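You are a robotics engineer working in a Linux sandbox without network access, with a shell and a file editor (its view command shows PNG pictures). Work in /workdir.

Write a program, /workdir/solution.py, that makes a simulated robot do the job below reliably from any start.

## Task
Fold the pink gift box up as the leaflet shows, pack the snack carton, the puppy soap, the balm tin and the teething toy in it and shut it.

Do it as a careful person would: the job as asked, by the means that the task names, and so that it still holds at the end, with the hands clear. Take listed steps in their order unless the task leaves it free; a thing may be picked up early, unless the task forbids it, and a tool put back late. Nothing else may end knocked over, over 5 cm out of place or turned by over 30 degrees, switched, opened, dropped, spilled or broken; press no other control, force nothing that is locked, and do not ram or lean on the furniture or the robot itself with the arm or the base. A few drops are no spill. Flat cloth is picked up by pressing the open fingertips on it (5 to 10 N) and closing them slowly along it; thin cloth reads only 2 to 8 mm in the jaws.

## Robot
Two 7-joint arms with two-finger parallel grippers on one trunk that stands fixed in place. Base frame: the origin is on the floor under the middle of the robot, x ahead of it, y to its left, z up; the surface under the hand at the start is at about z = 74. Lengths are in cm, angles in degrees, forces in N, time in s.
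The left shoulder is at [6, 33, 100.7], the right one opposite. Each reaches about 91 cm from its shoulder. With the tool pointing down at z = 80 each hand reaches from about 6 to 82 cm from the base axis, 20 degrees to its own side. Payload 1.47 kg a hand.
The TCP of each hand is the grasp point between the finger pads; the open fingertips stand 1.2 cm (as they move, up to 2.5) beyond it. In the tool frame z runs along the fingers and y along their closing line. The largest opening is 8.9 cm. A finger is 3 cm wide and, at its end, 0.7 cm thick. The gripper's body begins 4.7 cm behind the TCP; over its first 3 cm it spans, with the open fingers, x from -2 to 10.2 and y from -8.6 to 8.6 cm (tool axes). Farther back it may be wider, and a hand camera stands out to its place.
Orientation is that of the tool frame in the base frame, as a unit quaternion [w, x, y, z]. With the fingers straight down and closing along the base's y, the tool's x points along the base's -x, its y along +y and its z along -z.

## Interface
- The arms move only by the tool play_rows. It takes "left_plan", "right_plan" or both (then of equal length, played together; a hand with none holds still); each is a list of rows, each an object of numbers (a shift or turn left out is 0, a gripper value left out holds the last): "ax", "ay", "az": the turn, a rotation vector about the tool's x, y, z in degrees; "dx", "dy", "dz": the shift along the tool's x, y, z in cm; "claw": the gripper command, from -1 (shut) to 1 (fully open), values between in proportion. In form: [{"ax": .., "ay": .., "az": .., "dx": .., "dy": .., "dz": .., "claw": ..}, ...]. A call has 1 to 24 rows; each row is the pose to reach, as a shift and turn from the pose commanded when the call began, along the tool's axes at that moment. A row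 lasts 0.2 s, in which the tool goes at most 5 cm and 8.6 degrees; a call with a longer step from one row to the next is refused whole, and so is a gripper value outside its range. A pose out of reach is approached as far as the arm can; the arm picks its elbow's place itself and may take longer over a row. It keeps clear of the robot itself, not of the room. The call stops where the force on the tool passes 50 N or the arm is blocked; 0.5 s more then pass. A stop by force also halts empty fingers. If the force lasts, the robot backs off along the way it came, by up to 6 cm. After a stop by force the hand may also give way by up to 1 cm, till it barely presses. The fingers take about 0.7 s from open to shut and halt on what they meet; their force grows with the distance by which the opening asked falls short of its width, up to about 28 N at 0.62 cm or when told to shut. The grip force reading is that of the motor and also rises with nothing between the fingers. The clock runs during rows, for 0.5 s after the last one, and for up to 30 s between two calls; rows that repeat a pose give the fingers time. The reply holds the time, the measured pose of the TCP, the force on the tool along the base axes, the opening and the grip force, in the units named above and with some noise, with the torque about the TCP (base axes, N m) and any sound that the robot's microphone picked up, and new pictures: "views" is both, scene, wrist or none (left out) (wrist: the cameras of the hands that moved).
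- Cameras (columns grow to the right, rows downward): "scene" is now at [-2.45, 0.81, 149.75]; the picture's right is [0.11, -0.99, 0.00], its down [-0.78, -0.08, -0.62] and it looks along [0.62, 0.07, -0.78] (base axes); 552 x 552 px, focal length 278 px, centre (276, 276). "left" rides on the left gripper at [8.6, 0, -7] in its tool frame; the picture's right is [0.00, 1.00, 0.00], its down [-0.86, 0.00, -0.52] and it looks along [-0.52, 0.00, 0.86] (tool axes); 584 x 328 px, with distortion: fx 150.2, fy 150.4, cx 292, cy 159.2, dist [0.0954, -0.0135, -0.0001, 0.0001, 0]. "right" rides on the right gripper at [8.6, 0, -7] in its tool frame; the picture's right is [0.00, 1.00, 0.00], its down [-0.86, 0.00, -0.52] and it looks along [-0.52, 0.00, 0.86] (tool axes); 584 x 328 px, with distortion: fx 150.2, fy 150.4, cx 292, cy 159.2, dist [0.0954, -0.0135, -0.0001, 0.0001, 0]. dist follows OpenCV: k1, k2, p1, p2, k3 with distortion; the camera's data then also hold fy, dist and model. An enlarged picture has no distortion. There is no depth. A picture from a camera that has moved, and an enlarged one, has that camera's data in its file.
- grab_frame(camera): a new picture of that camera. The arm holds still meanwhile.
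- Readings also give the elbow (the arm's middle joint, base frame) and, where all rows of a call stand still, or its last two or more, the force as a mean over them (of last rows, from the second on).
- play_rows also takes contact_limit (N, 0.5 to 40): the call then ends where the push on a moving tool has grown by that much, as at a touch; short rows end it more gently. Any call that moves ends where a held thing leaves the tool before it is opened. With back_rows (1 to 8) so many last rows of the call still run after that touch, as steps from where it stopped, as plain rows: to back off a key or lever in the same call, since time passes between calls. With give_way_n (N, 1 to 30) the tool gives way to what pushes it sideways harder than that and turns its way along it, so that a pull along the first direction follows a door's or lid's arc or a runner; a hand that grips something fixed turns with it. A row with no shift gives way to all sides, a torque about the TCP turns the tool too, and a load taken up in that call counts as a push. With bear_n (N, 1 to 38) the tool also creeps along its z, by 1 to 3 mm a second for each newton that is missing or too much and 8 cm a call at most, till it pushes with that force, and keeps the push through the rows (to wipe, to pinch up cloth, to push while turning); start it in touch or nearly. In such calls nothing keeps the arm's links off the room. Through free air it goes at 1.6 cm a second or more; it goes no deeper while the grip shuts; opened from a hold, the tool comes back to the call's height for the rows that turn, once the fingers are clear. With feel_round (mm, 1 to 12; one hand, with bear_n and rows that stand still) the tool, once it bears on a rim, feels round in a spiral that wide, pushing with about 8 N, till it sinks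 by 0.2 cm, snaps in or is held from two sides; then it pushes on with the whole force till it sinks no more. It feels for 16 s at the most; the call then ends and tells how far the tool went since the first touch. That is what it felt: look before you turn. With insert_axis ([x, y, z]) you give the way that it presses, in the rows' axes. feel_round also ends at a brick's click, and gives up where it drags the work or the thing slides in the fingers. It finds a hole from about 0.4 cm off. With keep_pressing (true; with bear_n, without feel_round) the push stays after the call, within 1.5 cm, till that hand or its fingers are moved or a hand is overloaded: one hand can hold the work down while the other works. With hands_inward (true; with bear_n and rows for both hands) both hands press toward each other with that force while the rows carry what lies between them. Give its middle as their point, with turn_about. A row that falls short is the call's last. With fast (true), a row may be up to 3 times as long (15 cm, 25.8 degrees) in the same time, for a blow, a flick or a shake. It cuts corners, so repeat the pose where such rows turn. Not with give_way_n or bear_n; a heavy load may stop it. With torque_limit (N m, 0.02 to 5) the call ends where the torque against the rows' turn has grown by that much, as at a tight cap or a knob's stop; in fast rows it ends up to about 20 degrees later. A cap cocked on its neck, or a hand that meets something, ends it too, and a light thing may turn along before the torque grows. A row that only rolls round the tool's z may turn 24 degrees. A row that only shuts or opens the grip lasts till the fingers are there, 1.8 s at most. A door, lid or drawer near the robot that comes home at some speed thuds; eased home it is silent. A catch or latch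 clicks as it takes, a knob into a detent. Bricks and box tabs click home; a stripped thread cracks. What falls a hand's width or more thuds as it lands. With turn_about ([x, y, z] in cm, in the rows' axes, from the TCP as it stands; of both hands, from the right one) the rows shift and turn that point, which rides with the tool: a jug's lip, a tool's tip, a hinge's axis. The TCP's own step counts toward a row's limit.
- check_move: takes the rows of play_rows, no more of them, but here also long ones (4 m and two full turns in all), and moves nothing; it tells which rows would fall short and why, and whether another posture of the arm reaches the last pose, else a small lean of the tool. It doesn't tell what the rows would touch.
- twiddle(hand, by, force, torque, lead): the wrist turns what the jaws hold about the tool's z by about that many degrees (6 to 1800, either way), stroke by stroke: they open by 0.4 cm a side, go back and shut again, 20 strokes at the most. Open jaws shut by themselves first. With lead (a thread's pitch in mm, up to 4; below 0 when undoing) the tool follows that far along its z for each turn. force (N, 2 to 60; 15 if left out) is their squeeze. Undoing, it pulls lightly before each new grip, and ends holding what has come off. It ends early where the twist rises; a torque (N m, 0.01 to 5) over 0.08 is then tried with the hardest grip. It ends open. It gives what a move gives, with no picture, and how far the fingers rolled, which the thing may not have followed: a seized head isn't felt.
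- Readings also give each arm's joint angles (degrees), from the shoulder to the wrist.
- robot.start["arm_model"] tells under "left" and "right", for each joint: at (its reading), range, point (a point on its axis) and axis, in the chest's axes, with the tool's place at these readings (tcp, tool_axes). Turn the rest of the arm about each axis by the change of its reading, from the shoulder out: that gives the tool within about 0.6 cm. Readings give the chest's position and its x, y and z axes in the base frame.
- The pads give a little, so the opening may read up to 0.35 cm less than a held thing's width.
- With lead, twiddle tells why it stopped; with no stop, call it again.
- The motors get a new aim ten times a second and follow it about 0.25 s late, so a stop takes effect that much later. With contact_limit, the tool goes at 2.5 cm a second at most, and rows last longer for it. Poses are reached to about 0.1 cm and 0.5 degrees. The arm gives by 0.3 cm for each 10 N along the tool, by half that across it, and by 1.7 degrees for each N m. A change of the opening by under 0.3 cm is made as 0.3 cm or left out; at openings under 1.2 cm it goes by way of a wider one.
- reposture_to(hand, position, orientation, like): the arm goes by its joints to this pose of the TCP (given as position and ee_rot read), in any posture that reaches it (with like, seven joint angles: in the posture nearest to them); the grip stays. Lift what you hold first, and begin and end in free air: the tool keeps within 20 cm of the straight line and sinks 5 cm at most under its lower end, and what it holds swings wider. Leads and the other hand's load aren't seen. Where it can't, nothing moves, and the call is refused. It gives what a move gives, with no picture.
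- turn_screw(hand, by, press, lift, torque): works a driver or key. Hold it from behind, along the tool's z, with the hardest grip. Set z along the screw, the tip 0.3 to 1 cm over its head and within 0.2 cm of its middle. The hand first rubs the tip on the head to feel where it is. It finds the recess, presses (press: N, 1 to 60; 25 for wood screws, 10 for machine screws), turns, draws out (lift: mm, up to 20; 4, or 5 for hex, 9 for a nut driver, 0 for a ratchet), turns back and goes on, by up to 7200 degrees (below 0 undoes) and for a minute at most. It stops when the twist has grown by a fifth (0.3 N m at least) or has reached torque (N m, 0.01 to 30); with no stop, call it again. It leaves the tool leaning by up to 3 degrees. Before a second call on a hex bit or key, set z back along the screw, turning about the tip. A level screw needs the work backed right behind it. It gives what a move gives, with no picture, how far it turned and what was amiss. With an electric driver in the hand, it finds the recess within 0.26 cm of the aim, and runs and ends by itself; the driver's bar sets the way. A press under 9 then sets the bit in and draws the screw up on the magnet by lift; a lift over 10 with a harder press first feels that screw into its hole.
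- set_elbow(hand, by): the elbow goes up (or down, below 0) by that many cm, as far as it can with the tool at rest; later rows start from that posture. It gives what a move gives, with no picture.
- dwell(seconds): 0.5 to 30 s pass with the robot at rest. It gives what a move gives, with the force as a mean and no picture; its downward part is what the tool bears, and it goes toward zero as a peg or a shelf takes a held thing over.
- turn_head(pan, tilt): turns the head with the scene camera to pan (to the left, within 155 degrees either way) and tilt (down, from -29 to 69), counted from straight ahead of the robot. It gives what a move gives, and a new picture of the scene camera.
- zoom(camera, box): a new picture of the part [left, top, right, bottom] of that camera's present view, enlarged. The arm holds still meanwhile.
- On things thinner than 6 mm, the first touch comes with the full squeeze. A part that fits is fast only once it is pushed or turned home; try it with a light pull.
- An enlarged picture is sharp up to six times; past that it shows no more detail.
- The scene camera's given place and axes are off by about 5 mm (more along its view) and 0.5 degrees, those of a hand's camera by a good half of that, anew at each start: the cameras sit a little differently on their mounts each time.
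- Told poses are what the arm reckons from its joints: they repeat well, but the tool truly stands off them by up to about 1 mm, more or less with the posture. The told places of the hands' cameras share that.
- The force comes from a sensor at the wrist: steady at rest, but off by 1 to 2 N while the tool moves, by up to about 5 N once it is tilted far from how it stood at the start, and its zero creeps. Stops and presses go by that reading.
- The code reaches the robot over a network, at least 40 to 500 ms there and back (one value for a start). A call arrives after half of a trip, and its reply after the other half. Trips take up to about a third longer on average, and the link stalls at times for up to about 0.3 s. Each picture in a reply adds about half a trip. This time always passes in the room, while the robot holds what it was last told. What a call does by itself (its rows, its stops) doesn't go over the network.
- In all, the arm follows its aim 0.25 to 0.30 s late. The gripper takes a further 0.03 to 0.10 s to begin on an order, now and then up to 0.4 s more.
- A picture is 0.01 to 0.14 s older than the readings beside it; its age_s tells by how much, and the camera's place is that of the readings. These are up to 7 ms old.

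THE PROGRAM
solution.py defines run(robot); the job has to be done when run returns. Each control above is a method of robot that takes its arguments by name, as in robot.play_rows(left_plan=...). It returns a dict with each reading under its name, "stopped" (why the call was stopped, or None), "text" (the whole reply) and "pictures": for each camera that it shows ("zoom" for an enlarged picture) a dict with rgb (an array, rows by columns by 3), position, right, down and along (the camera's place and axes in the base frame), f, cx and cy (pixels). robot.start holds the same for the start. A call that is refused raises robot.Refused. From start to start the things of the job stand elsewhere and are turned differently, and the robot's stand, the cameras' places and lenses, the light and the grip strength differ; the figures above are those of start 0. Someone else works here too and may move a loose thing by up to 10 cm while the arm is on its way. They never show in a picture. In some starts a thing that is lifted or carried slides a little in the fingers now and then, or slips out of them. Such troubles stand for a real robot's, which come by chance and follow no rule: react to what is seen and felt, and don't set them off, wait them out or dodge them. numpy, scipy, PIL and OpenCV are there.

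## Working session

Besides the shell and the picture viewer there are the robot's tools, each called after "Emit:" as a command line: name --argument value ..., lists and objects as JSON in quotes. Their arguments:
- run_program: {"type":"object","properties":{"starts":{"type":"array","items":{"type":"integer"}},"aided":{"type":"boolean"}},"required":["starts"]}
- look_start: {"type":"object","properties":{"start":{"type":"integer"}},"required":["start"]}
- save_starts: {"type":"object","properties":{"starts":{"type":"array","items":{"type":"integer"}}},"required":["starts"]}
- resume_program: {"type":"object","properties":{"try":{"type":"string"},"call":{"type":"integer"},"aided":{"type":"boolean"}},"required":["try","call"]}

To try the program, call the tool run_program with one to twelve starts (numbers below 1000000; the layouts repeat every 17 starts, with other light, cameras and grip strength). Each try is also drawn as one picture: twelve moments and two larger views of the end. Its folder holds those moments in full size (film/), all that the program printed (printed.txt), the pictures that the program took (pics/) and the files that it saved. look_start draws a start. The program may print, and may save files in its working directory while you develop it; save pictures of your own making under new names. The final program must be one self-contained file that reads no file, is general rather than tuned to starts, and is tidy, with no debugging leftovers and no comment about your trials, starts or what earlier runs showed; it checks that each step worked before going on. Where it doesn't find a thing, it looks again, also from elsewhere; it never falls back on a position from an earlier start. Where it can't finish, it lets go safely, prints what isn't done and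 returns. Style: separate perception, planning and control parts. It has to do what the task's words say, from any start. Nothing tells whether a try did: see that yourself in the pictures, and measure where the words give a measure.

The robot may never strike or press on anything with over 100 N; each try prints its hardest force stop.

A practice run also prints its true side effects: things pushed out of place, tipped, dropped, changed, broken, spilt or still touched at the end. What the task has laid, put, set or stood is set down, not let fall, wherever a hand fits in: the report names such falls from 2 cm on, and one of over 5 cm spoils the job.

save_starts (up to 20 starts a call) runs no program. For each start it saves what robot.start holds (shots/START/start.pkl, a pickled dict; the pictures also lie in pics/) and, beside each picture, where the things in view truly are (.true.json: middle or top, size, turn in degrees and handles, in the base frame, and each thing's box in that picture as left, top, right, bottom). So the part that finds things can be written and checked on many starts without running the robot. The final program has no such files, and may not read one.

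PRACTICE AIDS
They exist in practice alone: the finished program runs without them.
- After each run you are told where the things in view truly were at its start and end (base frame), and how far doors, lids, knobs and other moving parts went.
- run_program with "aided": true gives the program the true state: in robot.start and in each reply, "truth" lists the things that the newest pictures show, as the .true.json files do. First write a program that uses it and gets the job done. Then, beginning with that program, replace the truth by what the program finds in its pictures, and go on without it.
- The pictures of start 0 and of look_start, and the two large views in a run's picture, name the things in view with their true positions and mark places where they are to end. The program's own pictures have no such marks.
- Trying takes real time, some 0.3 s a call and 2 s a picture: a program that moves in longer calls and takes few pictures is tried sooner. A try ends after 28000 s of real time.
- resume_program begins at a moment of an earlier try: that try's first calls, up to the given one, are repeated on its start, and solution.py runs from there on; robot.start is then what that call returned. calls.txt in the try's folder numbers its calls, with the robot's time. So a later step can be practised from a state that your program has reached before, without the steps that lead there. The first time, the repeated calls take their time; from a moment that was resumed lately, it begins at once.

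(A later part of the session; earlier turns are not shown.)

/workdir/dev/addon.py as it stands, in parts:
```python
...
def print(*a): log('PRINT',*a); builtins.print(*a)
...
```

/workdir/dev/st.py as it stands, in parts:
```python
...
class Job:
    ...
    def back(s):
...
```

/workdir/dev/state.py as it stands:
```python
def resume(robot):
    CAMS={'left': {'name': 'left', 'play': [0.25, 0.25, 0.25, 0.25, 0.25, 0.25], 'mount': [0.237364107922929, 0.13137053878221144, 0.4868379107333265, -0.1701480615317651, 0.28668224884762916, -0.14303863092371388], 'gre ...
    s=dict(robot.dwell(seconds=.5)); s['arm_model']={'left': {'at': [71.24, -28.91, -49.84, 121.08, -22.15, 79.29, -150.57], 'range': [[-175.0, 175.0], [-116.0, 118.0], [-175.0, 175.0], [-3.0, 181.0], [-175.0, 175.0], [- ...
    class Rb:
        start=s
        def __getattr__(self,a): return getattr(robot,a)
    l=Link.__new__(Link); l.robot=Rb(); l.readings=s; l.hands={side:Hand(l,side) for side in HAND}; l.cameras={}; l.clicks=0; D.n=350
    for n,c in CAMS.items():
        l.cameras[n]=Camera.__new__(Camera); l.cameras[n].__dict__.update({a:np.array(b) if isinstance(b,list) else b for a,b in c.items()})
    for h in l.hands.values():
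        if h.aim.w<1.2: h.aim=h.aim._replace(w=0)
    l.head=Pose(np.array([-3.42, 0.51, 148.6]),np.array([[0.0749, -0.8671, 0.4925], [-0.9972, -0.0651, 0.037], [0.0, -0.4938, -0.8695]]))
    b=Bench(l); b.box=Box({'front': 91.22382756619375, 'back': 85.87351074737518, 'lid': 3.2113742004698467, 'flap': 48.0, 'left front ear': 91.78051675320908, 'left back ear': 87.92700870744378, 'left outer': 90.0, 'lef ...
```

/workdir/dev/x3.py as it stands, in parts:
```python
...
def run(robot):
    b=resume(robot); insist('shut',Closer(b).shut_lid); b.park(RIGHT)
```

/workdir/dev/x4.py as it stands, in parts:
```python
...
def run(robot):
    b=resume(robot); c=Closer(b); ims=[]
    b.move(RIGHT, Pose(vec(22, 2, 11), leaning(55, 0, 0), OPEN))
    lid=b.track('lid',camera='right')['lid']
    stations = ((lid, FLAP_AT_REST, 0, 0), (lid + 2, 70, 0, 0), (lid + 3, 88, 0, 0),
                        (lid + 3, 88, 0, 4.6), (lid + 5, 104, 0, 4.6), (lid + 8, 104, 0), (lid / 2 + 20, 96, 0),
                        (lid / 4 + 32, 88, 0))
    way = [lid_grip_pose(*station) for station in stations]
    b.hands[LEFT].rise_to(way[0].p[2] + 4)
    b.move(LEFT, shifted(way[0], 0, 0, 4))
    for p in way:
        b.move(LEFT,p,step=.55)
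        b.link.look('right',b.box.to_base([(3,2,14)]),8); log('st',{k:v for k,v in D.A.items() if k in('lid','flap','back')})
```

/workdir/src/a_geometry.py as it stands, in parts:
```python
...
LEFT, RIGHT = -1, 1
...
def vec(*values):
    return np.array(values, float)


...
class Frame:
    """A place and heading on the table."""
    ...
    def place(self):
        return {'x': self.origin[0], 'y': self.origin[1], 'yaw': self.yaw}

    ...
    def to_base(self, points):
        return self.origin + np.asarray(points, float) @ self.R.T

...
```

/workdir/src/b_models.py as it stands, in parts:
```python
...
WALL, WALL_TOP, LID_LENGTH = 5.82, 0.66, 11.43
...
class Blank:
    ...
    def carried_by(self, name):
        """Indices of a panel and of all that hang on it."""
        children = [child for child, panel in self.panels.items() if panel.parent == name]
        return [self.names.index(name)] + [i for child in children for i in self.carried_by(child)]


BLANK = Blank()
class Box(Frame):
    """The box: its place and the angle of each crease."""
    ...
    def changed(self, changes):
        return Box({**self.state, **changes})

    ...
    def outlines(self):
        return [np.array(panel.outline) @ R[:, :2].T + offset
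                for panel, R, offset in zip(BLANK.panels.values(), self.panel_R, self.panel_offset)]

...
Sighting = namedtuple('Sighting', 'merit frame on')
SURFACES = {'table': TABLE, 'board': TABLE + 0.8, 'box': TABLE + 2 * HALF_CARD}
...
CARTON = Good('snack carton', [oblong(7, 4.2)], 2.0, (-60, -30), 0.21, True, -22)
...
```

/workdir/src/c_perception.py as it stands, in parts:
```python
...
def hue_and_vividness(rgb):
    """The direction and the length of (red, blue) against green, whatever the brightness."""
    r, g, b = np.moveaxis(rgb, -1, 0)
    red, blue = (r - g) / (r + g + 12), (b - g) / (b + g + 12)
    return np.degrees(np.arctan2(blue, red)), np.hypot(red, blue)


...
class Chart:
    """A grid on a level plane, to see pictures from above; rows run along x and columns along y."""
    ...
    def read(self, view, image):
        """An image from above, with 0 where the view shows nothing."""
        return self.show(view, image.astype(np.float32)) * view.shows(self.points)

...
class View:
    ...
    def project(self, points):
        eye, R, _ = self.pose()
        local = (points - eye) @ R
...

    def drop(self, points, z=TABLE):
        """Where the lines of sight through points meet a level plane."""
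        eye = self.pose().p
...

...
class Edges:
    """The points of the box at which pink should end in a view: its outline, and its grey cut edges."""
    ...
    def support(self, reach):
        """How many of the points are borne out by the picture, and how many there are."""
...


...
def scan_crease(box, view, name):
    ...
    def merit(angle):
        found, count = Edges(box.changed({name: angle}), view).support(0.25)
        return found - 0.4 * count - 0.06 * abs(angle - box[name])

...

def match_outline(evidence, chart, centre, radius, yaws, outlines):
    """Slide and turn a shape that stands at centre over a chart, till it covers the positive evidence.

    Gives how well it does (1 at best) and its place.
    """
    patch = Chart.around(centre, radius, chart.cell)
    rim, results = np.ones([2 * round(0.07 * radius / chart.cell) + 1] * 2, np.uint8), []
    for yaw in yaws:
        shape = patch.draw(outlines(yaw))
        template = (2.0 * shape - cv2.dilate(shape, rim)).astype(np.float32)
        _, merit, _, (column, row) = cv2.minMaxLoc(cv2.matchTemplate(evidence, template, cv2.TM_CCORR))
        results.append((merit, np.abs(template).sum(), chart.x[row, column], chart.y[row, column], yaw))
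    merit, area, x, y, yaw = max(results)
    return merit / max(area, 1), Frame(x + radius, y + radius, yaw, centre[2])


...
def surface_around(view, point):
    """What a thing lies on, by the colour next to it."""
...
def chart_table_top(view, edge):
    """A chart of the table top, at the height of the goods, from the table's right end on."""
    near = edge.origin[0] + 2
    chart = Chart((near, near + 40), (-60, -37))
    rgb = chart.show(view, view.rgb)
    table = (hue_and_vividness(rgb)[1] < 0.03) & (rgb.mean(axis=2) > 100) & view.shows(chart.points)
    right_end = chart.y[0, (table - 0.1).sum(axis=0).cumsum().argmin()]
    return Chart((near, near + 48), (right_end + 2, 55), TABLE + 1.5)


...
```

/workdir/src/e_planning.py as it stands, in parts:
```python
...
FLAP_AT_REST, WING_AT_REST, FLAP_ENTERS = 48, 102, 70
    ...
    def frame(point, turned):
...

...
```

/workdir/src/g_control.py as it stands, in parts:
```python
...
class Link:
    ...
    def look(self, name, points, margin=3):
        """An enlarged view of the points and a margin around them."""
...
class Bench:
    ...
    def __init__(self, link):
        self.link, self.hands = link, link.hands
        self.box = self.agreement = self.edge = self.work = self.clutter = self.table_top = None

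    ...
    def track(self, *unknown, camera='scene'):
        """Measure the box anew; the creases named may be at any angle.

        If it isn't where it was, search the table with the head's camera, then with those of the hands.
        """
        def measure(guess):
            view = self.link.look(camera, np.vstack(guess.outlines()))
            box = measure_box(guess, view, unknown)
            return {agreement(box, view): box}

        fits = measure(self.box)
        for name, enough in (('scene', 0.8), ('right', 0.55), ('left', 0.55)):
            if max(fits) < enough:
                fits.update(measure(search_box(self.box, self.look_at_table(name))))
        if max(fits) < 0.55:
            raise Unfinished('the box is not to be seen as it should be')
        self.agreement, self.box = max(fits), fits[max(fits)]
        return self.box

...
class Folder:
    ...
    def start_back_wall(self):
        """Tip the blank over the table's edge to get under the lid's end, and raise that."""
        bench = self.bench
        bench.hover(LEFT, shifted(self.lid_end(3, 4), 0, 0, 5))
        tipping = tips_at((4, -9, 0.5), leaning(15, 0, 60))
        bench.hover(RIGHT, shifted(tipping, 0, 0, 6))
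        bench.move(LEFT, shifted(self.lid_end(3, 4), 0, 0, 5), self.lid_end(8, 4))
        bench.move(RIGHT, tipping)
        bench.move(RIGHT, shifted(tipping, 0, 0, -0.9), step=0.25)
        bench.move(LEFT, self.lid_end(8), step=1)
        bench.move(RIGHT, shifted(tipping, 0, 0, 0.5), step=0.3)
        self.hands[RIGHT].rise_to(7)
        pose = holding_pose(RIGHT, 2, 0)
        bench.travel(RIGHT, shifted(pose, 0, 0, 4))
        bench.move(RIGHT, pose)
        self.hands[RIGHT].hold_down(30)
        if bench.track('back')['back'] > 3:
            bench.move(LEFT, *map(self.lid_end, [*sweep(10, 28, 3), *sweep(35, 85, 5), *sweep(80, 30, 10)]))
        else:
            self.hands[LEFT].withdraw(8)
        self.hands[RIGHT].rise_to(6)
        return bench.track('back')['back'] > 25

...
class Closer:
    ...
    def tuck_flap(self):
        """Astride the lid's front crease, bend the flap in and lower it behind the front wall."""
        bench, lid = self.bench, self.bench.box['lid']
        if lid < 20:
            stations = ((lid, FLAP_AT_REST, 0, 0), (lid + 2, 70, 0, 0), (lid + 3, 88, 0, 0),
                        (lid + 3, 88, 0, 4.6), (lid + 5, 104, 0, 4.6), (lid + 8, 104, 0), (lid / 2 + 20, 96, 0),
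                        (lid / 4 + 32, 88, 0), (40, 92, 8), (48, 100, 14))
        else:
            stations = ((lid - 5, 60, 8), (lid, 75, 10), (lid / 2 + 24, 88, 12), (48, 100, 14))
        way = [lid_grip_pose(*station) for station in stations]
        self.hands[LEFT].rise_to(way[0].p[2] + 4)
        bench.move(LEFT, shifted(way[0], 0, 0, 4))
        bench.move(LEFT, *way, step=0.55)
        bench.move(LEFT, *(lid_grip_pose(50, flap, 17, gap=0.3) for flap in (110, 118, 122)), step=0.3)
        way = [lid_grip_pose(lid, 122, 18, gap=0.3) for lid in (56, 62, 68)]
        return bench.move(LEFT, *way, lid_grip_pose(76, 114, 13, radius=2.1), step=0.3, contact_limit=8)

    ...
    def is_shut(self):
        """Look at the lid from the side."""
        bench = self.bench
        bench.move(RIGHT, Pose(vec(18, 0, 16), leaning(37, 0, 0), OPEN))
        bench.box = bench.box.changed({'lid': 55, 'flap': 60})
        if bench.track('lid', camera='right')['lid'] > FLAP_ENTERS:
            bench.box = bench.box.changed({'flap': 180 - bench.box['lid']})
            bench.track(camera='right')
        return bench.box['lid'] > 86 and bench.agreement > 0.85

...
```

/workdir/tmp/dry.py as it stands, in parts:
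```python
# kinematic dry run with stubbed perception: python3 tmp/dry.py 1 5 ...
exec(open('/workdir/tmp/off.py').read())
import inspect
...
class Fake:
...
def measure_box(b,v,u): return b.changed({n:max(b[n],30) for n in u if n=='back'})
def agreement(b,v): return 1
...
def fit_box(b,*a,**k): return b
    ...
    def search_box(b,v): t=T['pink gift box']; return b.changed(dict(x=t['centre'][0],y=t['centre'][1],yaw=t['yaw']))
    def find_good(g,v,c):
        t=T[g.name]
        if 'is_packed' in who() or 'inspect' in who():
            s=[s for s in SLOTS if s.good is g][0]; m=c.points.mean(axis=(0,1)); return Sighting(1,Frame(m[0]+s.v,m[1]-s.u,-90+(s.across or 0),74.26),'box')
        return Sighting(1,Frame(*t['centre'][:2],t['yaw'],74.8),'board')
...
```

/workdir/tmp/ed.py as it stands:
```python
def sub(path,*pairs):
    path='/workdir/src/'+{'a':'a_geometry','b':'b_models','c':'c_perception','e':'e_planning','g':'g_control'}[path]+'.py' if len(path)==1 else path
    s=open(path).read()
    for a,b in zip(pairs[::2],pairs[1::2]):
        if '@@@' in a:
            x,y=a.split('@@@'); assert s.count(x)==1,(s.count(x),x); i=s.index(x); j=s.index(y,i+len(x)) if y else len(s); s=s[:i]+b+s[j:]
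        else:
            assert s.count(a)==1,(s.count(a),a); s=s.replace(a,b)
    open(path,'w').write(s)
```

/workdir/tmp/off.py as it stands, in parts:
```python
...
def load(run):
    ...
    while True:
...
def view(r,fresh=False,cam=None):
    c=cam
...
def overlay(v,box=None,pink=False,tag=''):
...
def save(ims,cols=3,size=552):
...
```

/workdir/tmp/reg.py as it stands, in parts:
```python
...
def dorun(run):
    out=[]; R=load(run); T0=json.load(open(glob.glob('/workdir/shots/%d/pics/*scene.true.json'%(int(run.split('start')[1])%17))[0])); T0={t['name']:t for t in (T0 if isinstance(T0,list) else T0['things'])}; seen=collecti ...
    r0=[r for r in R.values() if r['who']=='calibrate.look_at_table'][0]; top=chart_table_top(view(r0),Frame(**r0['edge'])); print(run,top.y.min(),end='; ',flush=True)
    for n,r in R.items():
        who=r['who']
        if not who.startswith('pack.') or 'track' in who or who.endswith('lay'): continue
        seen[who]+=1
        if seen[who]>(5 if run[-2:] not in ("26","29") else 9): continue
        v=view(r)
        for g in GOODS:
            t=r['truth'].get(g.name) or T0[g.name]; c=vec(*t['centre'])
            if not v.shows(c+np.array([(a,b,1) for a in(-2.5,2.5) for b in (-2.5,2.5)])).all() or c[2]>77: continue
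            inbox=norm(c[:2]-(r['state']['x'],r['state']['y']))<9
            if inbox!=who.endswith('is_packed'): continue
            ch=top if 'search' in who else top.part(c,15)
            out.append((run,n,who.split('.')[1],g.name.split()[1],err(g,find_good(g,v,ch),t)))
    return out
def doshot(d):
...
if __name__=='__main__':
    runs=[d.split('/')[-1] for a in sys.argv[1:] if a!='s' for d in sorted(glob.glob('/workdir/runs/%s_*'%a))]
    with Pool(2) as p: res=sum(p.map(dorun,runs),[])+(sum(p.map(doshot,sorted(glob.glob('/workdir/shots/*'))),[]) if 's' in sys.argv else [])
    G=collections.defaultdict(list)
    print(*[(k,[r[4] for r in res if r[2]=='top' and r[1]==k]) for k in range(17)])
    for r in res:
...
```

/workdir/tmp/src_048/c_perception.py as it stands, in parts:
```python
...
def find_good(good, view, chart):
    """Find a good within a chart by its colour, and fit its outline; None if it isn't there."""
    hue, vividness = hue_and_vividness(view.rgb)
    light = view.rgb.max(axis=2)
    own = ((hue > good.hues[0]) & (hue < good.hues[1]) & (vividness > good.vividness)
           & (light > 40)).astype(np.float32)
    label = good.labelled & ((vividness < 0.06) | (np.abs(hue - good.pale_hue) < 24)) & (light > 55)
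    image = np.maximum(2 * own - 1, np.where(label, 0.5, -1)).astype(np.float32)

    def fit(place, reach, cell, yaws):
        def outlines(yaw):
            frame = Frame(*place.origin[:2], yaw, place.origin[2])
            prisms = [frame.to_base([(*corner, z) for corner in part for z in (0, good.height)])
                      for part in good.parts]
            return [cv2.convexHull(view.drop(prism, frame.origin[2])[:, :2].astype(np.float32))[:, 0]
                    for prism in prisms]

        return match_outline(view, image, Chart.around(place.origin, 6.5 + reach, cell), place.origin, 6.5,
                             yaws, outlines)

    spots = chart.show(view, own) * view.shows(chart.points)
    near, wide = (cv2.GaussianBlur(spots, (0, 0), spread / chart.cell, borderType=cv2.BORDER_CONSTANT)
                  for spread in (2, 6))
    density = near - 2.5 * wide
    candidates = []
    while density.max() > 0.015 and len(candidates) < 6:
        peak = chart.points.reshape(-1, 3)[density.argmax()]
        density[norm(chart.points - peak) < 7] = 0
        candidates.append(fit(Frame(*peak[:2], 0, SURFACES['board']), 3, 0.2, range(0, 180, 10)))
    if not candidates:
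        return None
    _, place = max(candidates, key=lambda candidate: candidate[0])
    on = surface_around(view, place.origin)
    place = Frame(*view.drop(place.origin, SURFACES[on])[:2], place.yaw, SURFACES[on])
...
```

View /workdir/tmp/a.png

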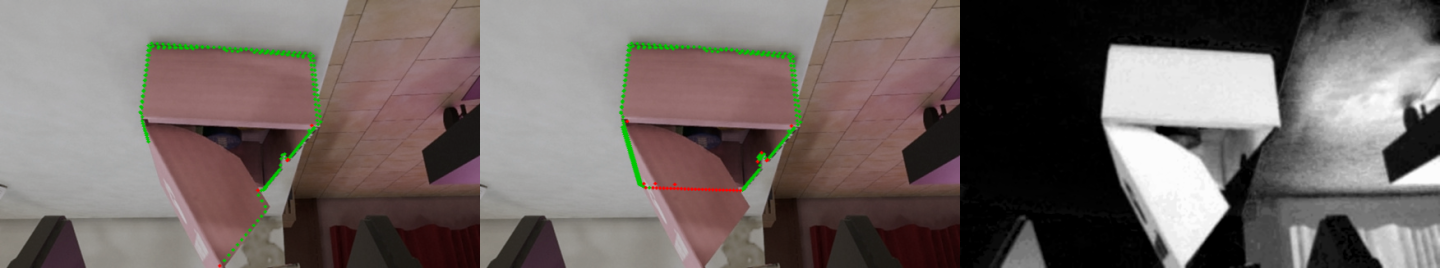

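```bash
cd /workdir && python3 - <<'E'
exec(open('/workdir/tmp/ed.py').read())
sub('c','''        return found - 0.4 * count - 0.06''','''        return found - (0.8 if name == 'lid' else 0.4) * count - 0.06''',
'def match_outline(','''def left_rim_shows(box, view):
    """Whether, seen from the right, the box ends at its left rim, with no lid standing up before it."""
    found, count = Edges(box, view, BLANK.carried_by('left outer')).support(0.3)
    return found > 0.7 * max(count, 15)


def match_outline(''')
sub('g',"""        bench, lid = self.bench, self.bench.box['lid']
        if lid < 20:@@@        else:""","""        bench = self.bench
        lid = bench.box['lid'] + (bench.box['back'] - 90) * (1 + WALL / LID_LENGTH)
        if lid < 25:
            # The jaws open while the flap still slopes up, or the rear finger would drag the lid back.
            stations = ((lid, FLAP_AT_REST - lid, 0, 0), (lid + 2, 62 - lid, 0, 0), (lid + 3, 72 - lid, 0, 0),
                        *[(lid + 3, 72 - lid, 0, 5)] * 3, (lid + 4, 90, 0, 5), (lid + 5, 104, 0, 5),
                        (lid + 8, 104, 0), (lid / 2 + 20, 96, 0), (lid / 4 + 32, 88, 0), (40, 92, 8))
""","(lid / 2 + 24, 88, 12), (48, 100, 14))","(lid / 2 + 24, 88, 12))",
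"for station in stations]\n        self.hands[LEFT].rise_to","for station in (*stations, (48, 100, 14))]\n        self.hands[LEFT].rise_to",
"and bench.agreement > 0.85","and left_rim_shows(bench.box, bench.view)",
"self.box = self.agreement = self.edge","self.box = self.view = self.edge",
"return {agreement(box, view): box}","return {agreement(box, view): (box, view)}",
"self.agreement, self.box = max(fits), fits[max(fits)]","self.box, self.view = fits[max(fits)]")
E
grep -n "\.agreement" src/*.py tmp/dry.py dev/*.py; cat > tmp/t1.py <<'E'
exec(open('/workdir/tmp/off.py').read())
for run in sorted(sum([glob.glob('/workdir/runs/%s_*'%a) for a in sys.argv[1:]],[])):
  R=load(run.split('/')[-1])
  for n,r in R.items():
    if r['name']=='right' and r['who'].startswith('shut_lid') and 'measure' in r['who']:
        v=view(r); b=measure_box(Box(r['state']).changed({'lid':55,'flap':60}),v,['lid']); a=agreement(b,v); l=b['lid']
        if l>70: b=fit_box(b.changed({'flap':180-l}),[v])
        s=b if l>86 else fit_box(b.changed({'flap':90,'lid':90}),[v])
        print(run[-11:],n,'true %.0f est %.0f %.2f -> %.0f %.2f'%(r['truth']['pink gift box lid']['now'],l,a,b['lid'],agreement(b,v)),Edges(s,v,BLANK.carried_by('left outer')).support(.3))
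E
python3 tmp/t1.py 048 049; cp tmp/t1.py tmp/lidreg.py
```

```text
048_start17 382 true 42 est 42 0.97 -> 42 0.97 (4, 21)
048_start17 384 true 42 est 42 0.97 -> 42 0.97 (4, 22)
048_start17 385 true 42 est 41 0.94 -> 41 0.94 (4, 26)
048_start17 404 true 91 est 112 0.96 -> 118 0.93 (60, 61)
048_start18 404 true 80 est 80 0.87 -> 80 0.88 (5, 6)
048_start18 405 true 80 est 80 0.84 -> 80 0.85 (5, 6)
048_start18 424 true 90 est 112 0.97 -> 115 0.95 (61, 62)
048_start21 379 true 89 est 24 0.91 -> 24 0.91 (40, 41)
048_start24 369 true 50 est 50 0.95 -> 50 0.95 (3, 16)
049_start24 369 true 18 est 19 0.98 -> 19 0.98 (0, 9)
049_start24 385 true 32 est 32 0.98 -> 32 0.98 (3, 26)
049_start24 386 true 32 est 33 0.98 -> 33 0.98 (4, 26)
```

```bash
cd /workdir && python3 - <<'E'
exec(open('/workdir/tmp/ed.py').read())
sub('c','def left_rim_shows@@@def match_outline(','''def looks_shut(box, view):
    """Whether a view from the right bears out a shut box, with nothing standing up before its left rim."""
    shut = fit_box(box.changed({'lid': 90, 'flap': 90}), [view])
    found, count = Edges(shut, view, BLANK.carried_by('left outer')).support(0.3)
    return shut['lid'] > 86 and agreement(shut, view) > 0.75 and found > 0.7 * max(count, 15)


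''')
sub('g',"self.box = self.view = self.edge","self.box = self.edge",
"return {agreement(box, view): (box, view)}","return {agreement(box, view): box}",
"self.box, self.view = fits[max(fits)]","self.box = fits[max(fits)]",
"        bench.box = bench.box.changed({'lid': 55@@@    def shut_lid","""        if looks_shut(bench.box, bench.link.look('right', np.vstack(bench.box.outlines()))):
            return True
        bench.box = bench.box.changed({'lid': 50, 'flap': 60})
        bench.track('lid', camera='right')
        return False

""")
E
cat > tmp/lidreg.py <<'E'
exec(open('/workdir/tmp/off.py').read())
for run in sorted(sum([glob.glob('/workdir/runs/%s_*'%a) for a in sys.argv[1:]],[])):
  R=load(run.split('/')[-1])
  for n,r in R.items():
    if r['name']=='right' and r['who'].startswith('shut_lid') and 'table' not in r['who']:
        print(run[-7:],r['truth'].get('pink gift box lid',{}).get('now'),looks_shut(Box(r['state']),view(r)),end='; ')
E
python3 tmp/lidreg.py 048 049; grep -q looks_shut tmp/dry.py || sed -i 's/^def find_good/looks_shut=lambda *a:True\ndef find_good/' tmp/dry.py; python3 tmp/dry.py 1 5 12 2>&1 | tail -12 | cut -c1-150; ./mk state x3
```

```text
start17 42.4 False; start17 42.4 False; start17 42.4 False; start17 90.9 True; start18 80.1 False; start18 80.1 False; start18 90.3 True; start21 89.0 True; start24 49.7 False; start24 18.1 False; start24 31.8 False; start24 31.8 False; start 1
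Not done: shut the box (could not shut the lid).
  calls 435 t 951
start 5
Not done: shut the box (could not shut the lid).
  calls 412 t 893
start 12
Not done: shut the box (could not shut the lid).
  calls 441 t 941
1906 solution.py
```

Emit:
resume_program --try "048_start24" --call 349 --aided true

```text
start 24: the program ran to its end; ended at 784 s after 24 calls; force stops 0; side effects: none; picture: runs/051_start24/film.png
truly, at the start (base frame, cm): pink gift box middle [57.5, 24.4, 74.1], turned -43.0 degrees; snack carton middle [60.7, -16.8, 75.8], turned 67.0 degrees; pink gift box inside top [57.8, 24.6, 74.3], turned -43.0 degrees; puppy soap middle [52.9, -17.8, 75.7], turned 74.0 degrees; balm tin middle [65.7, -22.9, 75.7], turned 70.0 degrees; teething toy middle [73.0, -21.6, 75.7], turned 75.0 degrees; pink gift box back wall middle [63.5, 30.8, 74.1], turned to -0.0 degrees (shut 90.0, open 0.0); pink gift box left back ear middle [55.4, 38.3, 74.1], turned to 0.0 degrees (shut 90.0, open 0.0); pink gift box left outer wall middle [48.9, 32.4, 74.1], turned to -0.0 degrees (shut 90.0, open 0.0); pink gift box lid middle [69.5, 37.0, 74.1], turned to -0.0 degrees (shut 90.0, open 0.0); pink gift box left wall top middle [46.6, 34.7, 74.1], turned to 0.0 degrees (shut 90.0, open 0.0); pink gift box right back ear middle [71.5, 23.0, 74.1], turned to 0.0 degrees (shut 90.0, open 0.0); pink gift box left lid wing middle [62.4, 43.9, 74.1], turned to 0.0 degrees (shut 90.0, open 0.0); pink gift box front wall middle [51.5, 18.0, 74.1], turned to 0.0 degrees (shut 90.0, open 0.0); pink gift box right outer wall middle [66.0, 16.3, 74.1], turned to -0.0 degrees (shut 90.0, open 0.0); gift goods board middle [63.0, -19.3, 74.6],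 turned 70.0 degrees
truly, at the end (base frame, cm): pink gift box middle [47.9, 13.9, 74.1], turned -92.0 degrees; snack carton middle [50.0, 9.9, 75.3], turned 178.0 degrees; pink gift box inside top [48.3, 13.9, 74.3], turned -92.0 degrees; puppy soap middle [51.6, 17.1, 75.2], turned 86.0 degrees; balm tin middle [47.2, 18.0, 75.2], turned 96.0 degrees; teething toy middle [44.4, 11.3, 75.2], turned 88.0 degrees; pink gift box left wall top middle [48.3, 22.4, 79.9], turned to 94.5 degrees (shut 90.0, open 0.0); pink gift box left outer wall middle [48.3, 22.7, 77.1], turned to 89.6 degrees (shut 90.0, open 0.0); pink gift box left lid wing middle [48.2, 21.1, 77.8], turned to 101.9 degrees (shut 90.0, open 0.0); pink gift box left inner wall middle [48.2, 22.1, 77.0], turned to 85.7 degrees (shut 90.0, open 0.0); pink gift box right wall top middle [47.6, 5.4, 79.9], turned to 93.8 degrees (shut 90.0, open 0.0); pink gift box right outer wall middle [47.6, 5.0, 77.1], turned to 89.6 degrees (shut 90.0, open 0.0); pink gift box right front ear middle [44.3, 5.5, 76.9], turned to 89.5 degrees (shut 90.0, open 0.0); pink gift box right inner wall middle [47.6, 5.7, 77.1], turned to 86.3 degrees (shut 90.0, open 0.0); pink gift box right lid wing middle [47.6, 6.6, 77.8], turned to 101.9 degrees (shut 90.0, open 0.0); pink gift box lid middle [48.0, 13.9, 79.9], turned to 90.1 degrees (shut 90.0, open 0.0)
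truly, parts that move: pink gift box back wall turns from 90 (shut) to 0 (open) degrees: -0 at the start, -0 to 91.2 on the way, 90.5 at the end; pink gift box left back ear turns from 90 (shut) to 0 (open) degrees: 0 at the start, 0 to 0 on the way, 0 at the end; pink gift box left outer wall turns from 90 (shut) to 0 (open) degrees: -0 at the start, -0 to 89.6 on the way, 89.6 at the end; pink gift box lid turns from 90 (shut) to 0 (open) degrees: -0 at the start, -1.1 to 90.1 on the way, 90.1 at the end; pink gift box left wall top turns from 90 (shut) to 0 (open) degrees: 0 at the start, 0 to 94.5 on the way, 94.5 at the end; pink gift box right back ear turns from 90 (shut) to 0 (open) degrees: 0 at the start, 0 to 89.5 on the way, 89.5 at the end; pink gift box left lid wing turns from 90 (shut) to 0 (open) degrees: 0 at the start, 0 to 101.9 on the way, 101.9 at the end; pink gift box front wall turns from 90 (shut) to 0 (open) degrees: 0 at the start, 0 to 89.8 on the way, 89.8 at the end
```

```bash
cd /workdir && tmp/dt 051_start24 shut_lid | grep -v " R F"; tail -1 runs/051_start24/log.txt | cut -c1-200; python3 tmp/res.py 048_start26 221 | cut -c1-50; ./mk state x2
```

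```text
357 tuck_flap L F0,0,-1 w2.41 Rfe=90 
358 tuck_flap L F0,0,-0 w0.00 
359 tuck_flap L F-1,1,5 w5.07 flap=88 lid=5 
360 tuck_flap L F-3,1,3 w4.07 box(48.1,13.9,74.1 y-91 t0) flap=98 back=91 lid=52 
361 tuck_flap L F-6,1,4 w3.96 box(48.3,13.8,74.3 y-92 t2) flap=116 lid=58 
362 tuck_flap L F-4,0,2 w4.88 box(48.3,13.8,74.1 y-92 t0) flap=107 lid=76 back=90 
363 press_lid L F1,1,1 w8.66 box(47.9,13.9,74.1 y-92 t0) flap=100 
364 press_lid L F1,1,2 w8.66 flap=96 lid=82 
365 press_lid L F-0,0,2 w8.58 flap=90 lid=90 
366 press_lid dwell
367  L F0,0,-1 w8.88 
368  L F-0,1,-1 w8.88 
369  L F0,0,-1 w8.88 
END calls 373 t 783.8
220 pack.lay.track.measure {'front': 90.1, 'back':
1906 solution.py
```

Emit:
resume_program --try "048_start26" --call 221 --aided true

```text
start 26: the program ran to its end; ended at 935 s after 204 calls; force stops 0; side effects: none; picture: runs/052_start26/film.png
truly, at the start (base frame, cm): pink gift box middle [49.4, 33.3, 74.1], turned -90.0 degrees; snack carton middle [69.6, -18.5, 75.8], turned -154.0 degrees; pink gift box inside top [49.8, 33.3, 74.3], turned -90.0 degrees; puppy soap middle [76.1, -23.0, 75.7], turned -147.0 degrees; balm tin middle [69.9, -10.7, 75.7], turned -151.0 degrees; teething toy middle [63.6, -6.8, 75.7], turned -146.0 degrees; pink gift box right outer wall middle [49.4, 21.5, 74.1], turned to -0.0 degrees (shut 90.0, open 0.0); pink gift box front wall middle [40.7, 33.3, 74.1], turned to -0.0 degrees (shut 90.0, open 0.0); pink gift box right front ear middle [40.7, 22.2, 74.1], turned to -0.0 degrees (shut 90.0, open 0.0); pink gift box right wall top middle [49.4, 18.3, 74.1], turned to 0.0 degrees (shut 90.0, open 0.0); pink gift box right inner wall middle [49.4, 15.1, 74.1], turned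 to 0.0 degrees (shut 90.0, open 0.0); pink gift box right back ear middle [58.1, 22.1, 74.1], turned to 0.0 degrees (shut 90.0, open 0.0); pink gift box back wall middle [58.3, 33.2, 74.1], turned to -0.0 degrees (shut 90.0, open 0.0); pink gift box left front ear middle [40.8, 44.4, 74.1], turned to -0.0 degrees (shut 90.0, open 0.0); pink gift box left outer wall middle [49.5, 45.0, 74.1], turned to -0.0 degrees (shut 90.0, open 0.0); pink gift box left back ear middle [58.1, 44.3, 74.1], turned to 0.0 degrees (shut 90.0, open 0.0)
truly, at the end (base frame, cm): pink gift box middle [48.1, 14.3, 74.1], turned -92.0 degrees; snack carton middle [50.2, 10.3, 75.3], turned -2.0 degrees; pink gift box inside top [48.5, 14.2, 74.3], turned -92.0 degrees; puppy soap middle [52.0, 17.5, 75.2], turned -92.0 degrees; balm tin middle [47.7, 18.3, 75.2], turned -134.0 degrees; teething toy middle [45.0, 11.6, 75.2], turned -92.0 degrees; pink gift box left wall top middle [48.4, 22.8, 79.9], turned to 94.3 degrees (shut 90.0, open 0.0); pink gift box left front ear middle [45.1, 22.9, 76.9], turned to 89.5 degrees (shut 90.0, open 0.0); pink gift box left outer wall middle [48.5, 23.1, 77.1], turned to 89.6 degrees (shut 90.0, open 0.0); pink gift box left lid wing middle [48.4, 21.5, 77.7], turned to 101.8 degrees (shut 90.0, open 0.0); pink gift box left inner wall middle [48.4, 22.4, 77.0], turned to 85.9 degrees (shut 90.0, open 0.0); pink gift box right wall top middle [47.8, 5.8, 79.9], turned to 93.8 degrees (shut 90.0, open 0.0); pink gift box left back ear middle [51.7, 22.6, 76.9], turned to 89.5 degrees (shut 90.0, open 0.0); pink gift box right outer wall middle [47.8, 5.4, 77.1], turned to 89.6 degrees (shut 90.0, open 0.0); pink gift box right front ear middle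 [44.5, 5.9, 76.9], turned to 89.5 degrees (shut 90.0, open 0.0); pink gift box right inner wall middle [47.8, 6.1, 77.1], turned to 86.2 degrees (shut 90.0, open 0.0)
truly, parts that move: pink gift box right outer wall turns from 90 (shut) to 0 (open) degrees: -0 at the start, -0 to 90.5 on the way, 89.6 at the end; pink gift box front wall turns from 90 (shut) to 0 (open) degrees: -0 at the start, -0 to 152.6 on the way, 89.5 at the end; pink gift box right front ear turns from 90 (shut) to 0 (open) degrees: -0 at the start, -51.3 to 151.8 on the way, 89.5 at the end; pink gift box right wall top turns from 90 (shut) to 0 (open) degrees: 0 at the start, -0.4 to 127.7 on the way, 93.8 at the end; pink gift box right inner wall turns from 90 (shut) to 0 (open) degrees: 0 at the start, 0 to 107.4 on the way, 86.2 at the end; pink gift box right back ear turns from 90 (shut) to 0 (open) degrees: 0 at the start, -37.3 to 148.8 on the way, 89.5 at the end; pink gift box back wall turns from 90 (shut) to 0 (open) degrees: -0 at the start, -0.6 to 150.4 on the way, 90.9 at the end; pink gift box left front ear turns from 90 (shut) to 0 (open) degrees: -0 at the start, -51.3 to 152.1 on the way, 89.5 at the end
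```

```bash
cd /workdir && tmp/sm 052; tmp/dt 052_start26 "tuck|press_lid"; grep -n "looks_shut\|^def \|G\[" tmp/dry.py | cut -c1-170
```

```text
== 052_start26
242 pack.approach.sight carton table [20.82 -0.91] e [-0.87  0.01] -2 
247 pack.pick.sight carton table [26.99 -6.3 ] e [-4.14  0.81] 4 
251 pack.search carton table [27.87 -1.19] e [ 0.96 -0.13] 2 
253 pack.approach.sight carton table [27.66 -3.28] e [-1.13  0.1 ] 0 Rbe=83 Rbe=83 Rw=103 
END calls 425 t 934.4 
409 tuck_flap L F0,-0,0 w2.39 
410 tuck_flap L F-0,0,0 w0.00 
411 tuck_flap L F-1,1,6 w5.00 flap=98 lid=6 
412 tuck_flap L F-3,1,4 w4.12 flap=89 lid=53 
413 tuck_flap L F-5,0,4 w3.92 box(48.5,14.3,74.2 y-92 t0) flap=112 lid=56 
414 tuck_flap L F-2,1,5 w5.04 box(48.4,14.3,74.1 y-92 t0) flap=104 lid=73 
415 press_lid L F1,1,3 w8.60 box(48.2,14.3,74.1 y-92 t0) flap=100 lid=76 
416 press_lid L F-0,1,4 w8.60 flap=96 lid=83 
417 press_lid L F0,0,4 w8.60 flap=90 lid=90 
418 press_lid dwell
4:def who():
48:def measure_box(b,v,u): return b.changed({n:max(b[n],30) for n in u if n=='back'})
49:def agreement(b,v): return 1
51:def find_table_edge(v): return Frame(EDGE,20,-90)
52:def fit_box(b,*a,**k): return b
```

```bash
cd /workdir && sed -i 's/^def agreement(b,v): return 1/def agreement(b,v): return 1\ndef looks_shut(b,v): return True/' tmp/dry.py; cat > tmp/t3.py <<'E'
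exec(open('/workdir/tmp/off.py').read())
ims=[]; ms=[]; R=load(sys.argv[1]); good=globals()[sys.argv[2]]
for n in map(int,sys.argv[3:]):
    v=view(R[n]); t=R[n]['truth'].get(good.name); c=vec(*t['centre']); e=R[n]['edge']['x']
    f=find_good(good,v,Chart((e+2,e+50),(-38,55),75.5).part(c,15)); print(n,t['centre'],t['yaw'],t.get('tilt'),f and (f.frame.origin,f.frame.yaw,f.merit,f.on))
    im=overlay(v,tag=n)
    if f:
      for part in good.parts:
        for z in (0,good.height): cv2.polylines(im,[v.project(f.frame.to_base([(*p,z) for p in part])).astype(np.int32)],True,(255,0,0),1)
    hue,viv=hue_and_vividness(v.rgb); oh=(hue>good.hues[0])&(hue<good.hues[1])
    ims.append(im); ms.append((np.dstack([(np.abs(hue-good.pale_hue)<24)&(viv>.06),oh&(viv>.06),oh&(viv>good.vividness)&(v.rgb.max(2)>40)])*255).astype(np.uint8))
save(ims+ms,len(ims),370)
E
python3 tmp/t3.py 052_start26 CARTON 242 247 251 253
```

```text
242 [47.6, 0.3, 75.0] -3.0 0 (array([46.63,  0.33, 74.  ]), np.float64(176.0), np.float32(0.4269747), 'table')
247 [45.4, -6.6, 75.0] -6.0 0 (array([41.37, -5.83, 74.  ]), np.float64(-1.5), np.float32(0.5416682), 'table')
251 [45.4, -6.6, 75.0] -6.0 0 (array([46.23, -6.72, 74.  ]), np.float64(176.0), np.float32(0.25905854), 'table')
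253 [45.4, -6.6, 75.0] -6.0 0 (array([44.27, -6.47, 74.  ]), np.float64(174.5), np.float32(0.44164738), 'table')
```

View /workdir/tmp/a.png

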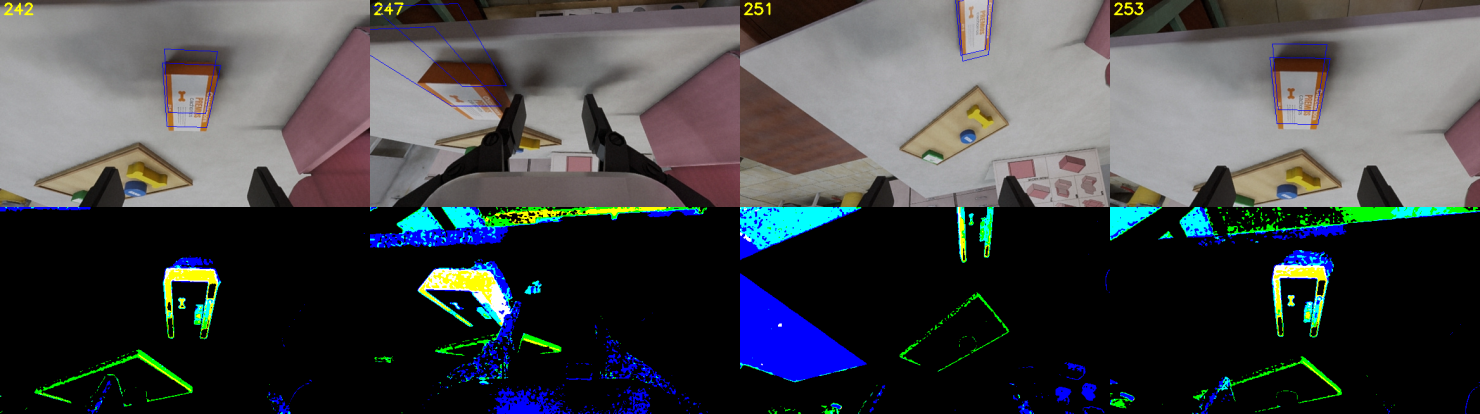

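```bash
cd /workdir && python3 - <<'E'
exec(open('/workdir/tmp/ed.py').read())
sub('c','def match_outline(@@@def surface_around','''def match_shape(evidence, chart, centre, radius, yaws, draw):
    """Slide and turn a shape that stands at centre over a chart, till it covers the positive evidence.

    Gives how well it does (about 1 at best) and its place.
    """
    patch = Chart.around(centre, radius, chart.cell)
    rim, results = np.ones([2 * round(0.07 * radius / chart.cell) + 1] * 2, np.uint8), []
    for yaw in yaws:
        weights = draw(patch, yaw).astype(np.float32)
        template = np.where(weights > 0, weights, -np.sign(cv2.dilate(weights, rim)))
        _, merit, _, (column, row) = cv2.minMaxLoc(cv2.matchTemplate(evidence, template, cv2.TM_CCORR))
        results.append((merit, np.abs(template).sum(), chart.x[row, column], chart.y[row, column], yaw))
    merit, area, x, y, yaw = max(results)
    return merit / max(area, 1), Frame(x + radius, y + radius, yaw, centre[2])


def search_box(box, view):
    """Look all over the table for the outline of the box, folded as it is."""
    def draw(patch, yaw):
        return patch.draw(map(view.drop, box.changed({'yaw': yaw}).outlines()))

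    chart = Chart((0, 130), (-50, 90))
    _, found = match_shape(chart.read(view, 2 * view.pink - 1), chart, box.origin, 35, range(-270, 90, 4), draw)
    return box.changed(found.place())


''','    pale = good.labelled@@@    spots = chart','''    label = good.labelled & ((vividness < 0.06) | (np.abs(hue - good.pale_hue) < 24)) & (light > 55)
    # A white label stands out from the board and from the box, but not from the table.
    images = dict.fromkeys(SURFACES, np.select([own, label], [1, 0.5], -1))
    images['table'] = 1.5 * (own | own_hue & (vividness > 0.4 * good.vividness + 0.02) & (light > 100))

    def fit(place, reach, cell, yaws):
        def draw(patch, yaw):
            """The sides, which have no label, count twice."""
            frame = Frame(*centre[:2], yaw, centre[2])
            prisms = [view.drop(frame.to_base([[(*corner, z) for corner in part] for z in (0, good.height)]),
                                centre[2])[..., :2].astype(np.float32) for part in good.parts]
            whole = patch.draw(cv2.convexHull(np.vstack(prism))[:, 0] for prism in prisms)
            return 2 * whole - whole * patch.draw(top for _, top in prisms)

        on = surface_around(view, place)
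        centre = view.drop(place, SURFACES[on])
        around = Chart.around(centre, 6.5 + reach, cell)
        return Sighting(*match_shape(around.read(view, images[on]), around, centre, 6.5, yaws, draw), on)

''')
sub('/workdir/tmp/reg.py',"r0=[r for r in R.values() if r['who']=='calibrate.look_at_table'][0]; top=chart_table_top(view(r0),Frame(**r0['edge'])); print(run,top.y.min(),end='; ',flush=True)",
"r0=[r for r in R.values() if r['who']=='calibrate.look_at_table']; e=list(R.values())[-1]['edge']; top=chart_table_top(view(r0[0]),Frame(**e)) if r0 else Chart((e['x']+2,e['x']+50),(-38,55),75.5)",
"    print(*[(k,[r[4]","    0 and print(*[(k,[r[4]","t=r['truth'].get(g.name) or T0[g.name]; c=","t=r['truth'].get(g.name)\n            if not t: continue\n            c=")
E
python3 tmp/reg.py 048 052 s
```

```text
BAD 048_start17 248 pick toy 5.9 39 board 0.84
BAD 048_start24 242 pick tin 2.0 0 board 0.89
BAD 048_start24 242 pick toy 7.2 44 board 0.82
BAD 048_start26 233 approach carton None
BAD 048_start26 243 approach carton None
BAD 048_start26 255 approach carton None
BAD 052_start26 260 pick tin 14.1 0 table 1.21
BAD 052_start26 260 pick toy 2.2 10 board 0.89
BAD 100 0 scene soap 2.2 70 board 0.46
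BAD 108 0 scene toy None
BAD 111 0 scene soap 1.9 88 board 0.39
BAD 124 0 right carton 40.2 23 table 0.48
BAD 130 0 scene toy 2.6 1 board 0.67
BAD 131 0 right soap None
BAD 136 0 scene tin None
BAD /15 0 scene soap 1.9 84 board 0.47
BAD s/6 0 scene soap 0.8 70 board 0.46
BAD s/7 0 right carton 36.0 68 table 0.43
approach carton 25 [ 0.11  0.5  -0.58] [ 0.22  1.5  -0.49]
approach soap 14 [ 0.14  1.75 -0.69] [ 0.29  4.   -0.61]
approach tin 21 [ 0.15  0.   -0.8 ] [ 0.33  0.   -0.67]
approach toy 21 [ 0.24  1.   -0.92] [ 0.39  6.   -0.78]
pick carton 5 [ 0.21  1.   -0.69] [ 0.27  3.   -0.67]
pick soap 2 [ 0.17  0.75 -0.8 ] [ 0.24  1.   -0.79]
pick tin 3 [ 0.29  0.   -0.77] [ 0.98  0.   -0.7 ]
pick toy 2 [ 0.3   0.5  -0.87] [ 0.43  0.5  -0.87]
right carton 37 [ 0.29  1.   -0.38] [ 0.92  5.5  -0.29]
right soap 39 [ 0.5   1.   -0.65] [ 2.28  7.5  -0.52]
right tin 37 [ 0.67  0.   -0.73] [ 1.58  0.   -0.61]
right toy 36 [ 0.43  0.5  -0.8 ] [ 1.17  3.5  -0.55]
scene carton 38 [ 0.93  1.5  -0.41] [ 2.48 14.   -0.29]
scene soap 31 [ 0.82  2.   -0.56] [ 2.38  8.   -0.44]
scene tin 44 [ 0.9   0.   -0.67] [ 2.46  0.   -0.56]
scene toy 47 [ 0.76  1.   -0.72] [ 1.97  3.5  -0.33]
search carton 11 [ 0.11  0.5  -0.51] [ 0.24  1.5  -0.38]
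search soap 22 [ 0.14  0.   -0.68] [ 0.57  3.   -0.62]
search tin 28 [ 0.13  0.   -0.79] [ 0.87  0.   -0.7 ]
search toy 33 [ 0.13  0.5  -0.88] [ 0.22  5.   -0.81]
```

```bash
cd /workdir && python3 tmp/t3.py 052_start26 TIN 260 && cat > tmp/t1.py <<'E'
exec(open('/workdir/tmp/reg.py').read().split("if __name__")[0])
_f=find_good; ims=[cv2.imread('tmp/a.png')[:207]]
def find_good(g,v,ch):
    f=_f(g,v,ch)
    if g is CARTON and v.camera.name=='right':
        im=np.clip(v.rgb,0,255).astype(np.uint8)[...,::-1].copy(); cv2.circle(im,tuple(v.project(f.frame.origin).astype(int)),12,(0,0,255),2); ims.append(im); print(f.frame.origin,ch.y.min())
    return f
doshot('/workdir/shots/124'); doshot('/workdir/shots/7'); save(ims,3,400)
E
python3 tmp/t1.py
```

```text
260 [69.9, -10.7, 75.7] -151.0 0 (array([ 83.75, -13.39,  74.  ]), np.float64(153.0), np.float32(1.2121372), 'table')
[ 47.62 -62.23  74.  ] -58.0
[ 46.88 -50.    74.  ] -58.0
```

View /workdir/tmp/a.png

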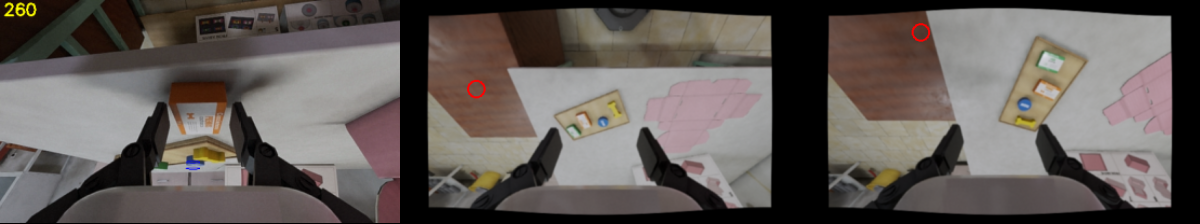

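```bash
cd /workdir && sed -i 's/(-60, -37))/(-44, -37))/' src/c_perception.py && python3 tmp/reg.py s | grep BAD; python3 tmp/dry.py 1 5 12 2>&1 | tail -12 | cut -c1-150; ./mk x1
```

```text
BAD 100 0 scene soap 2.2 70 board 0.46
BAD 108 0 scene toy None
BAD 111 0 scene soap 1.9 88 board 0.39
BAD 130 0 scene toy 2.6 1 board 0.67
BAD 131 0 right soap None
BAD 136 0 scene tin None
BAD /15 0 scene soap 1.9 84 board 0.47
BAD s/6 0 scene soap 0.8 70 board 0.46
start 1
The gift box is folded, packed and shut.
  calls 390 t 866
start 5
The gift box is folded, packed and shut.
  calls 367 t 808
start 12
The gift box is folded, packed and shut.
  calls 396 t 855
1889 solution.py
```

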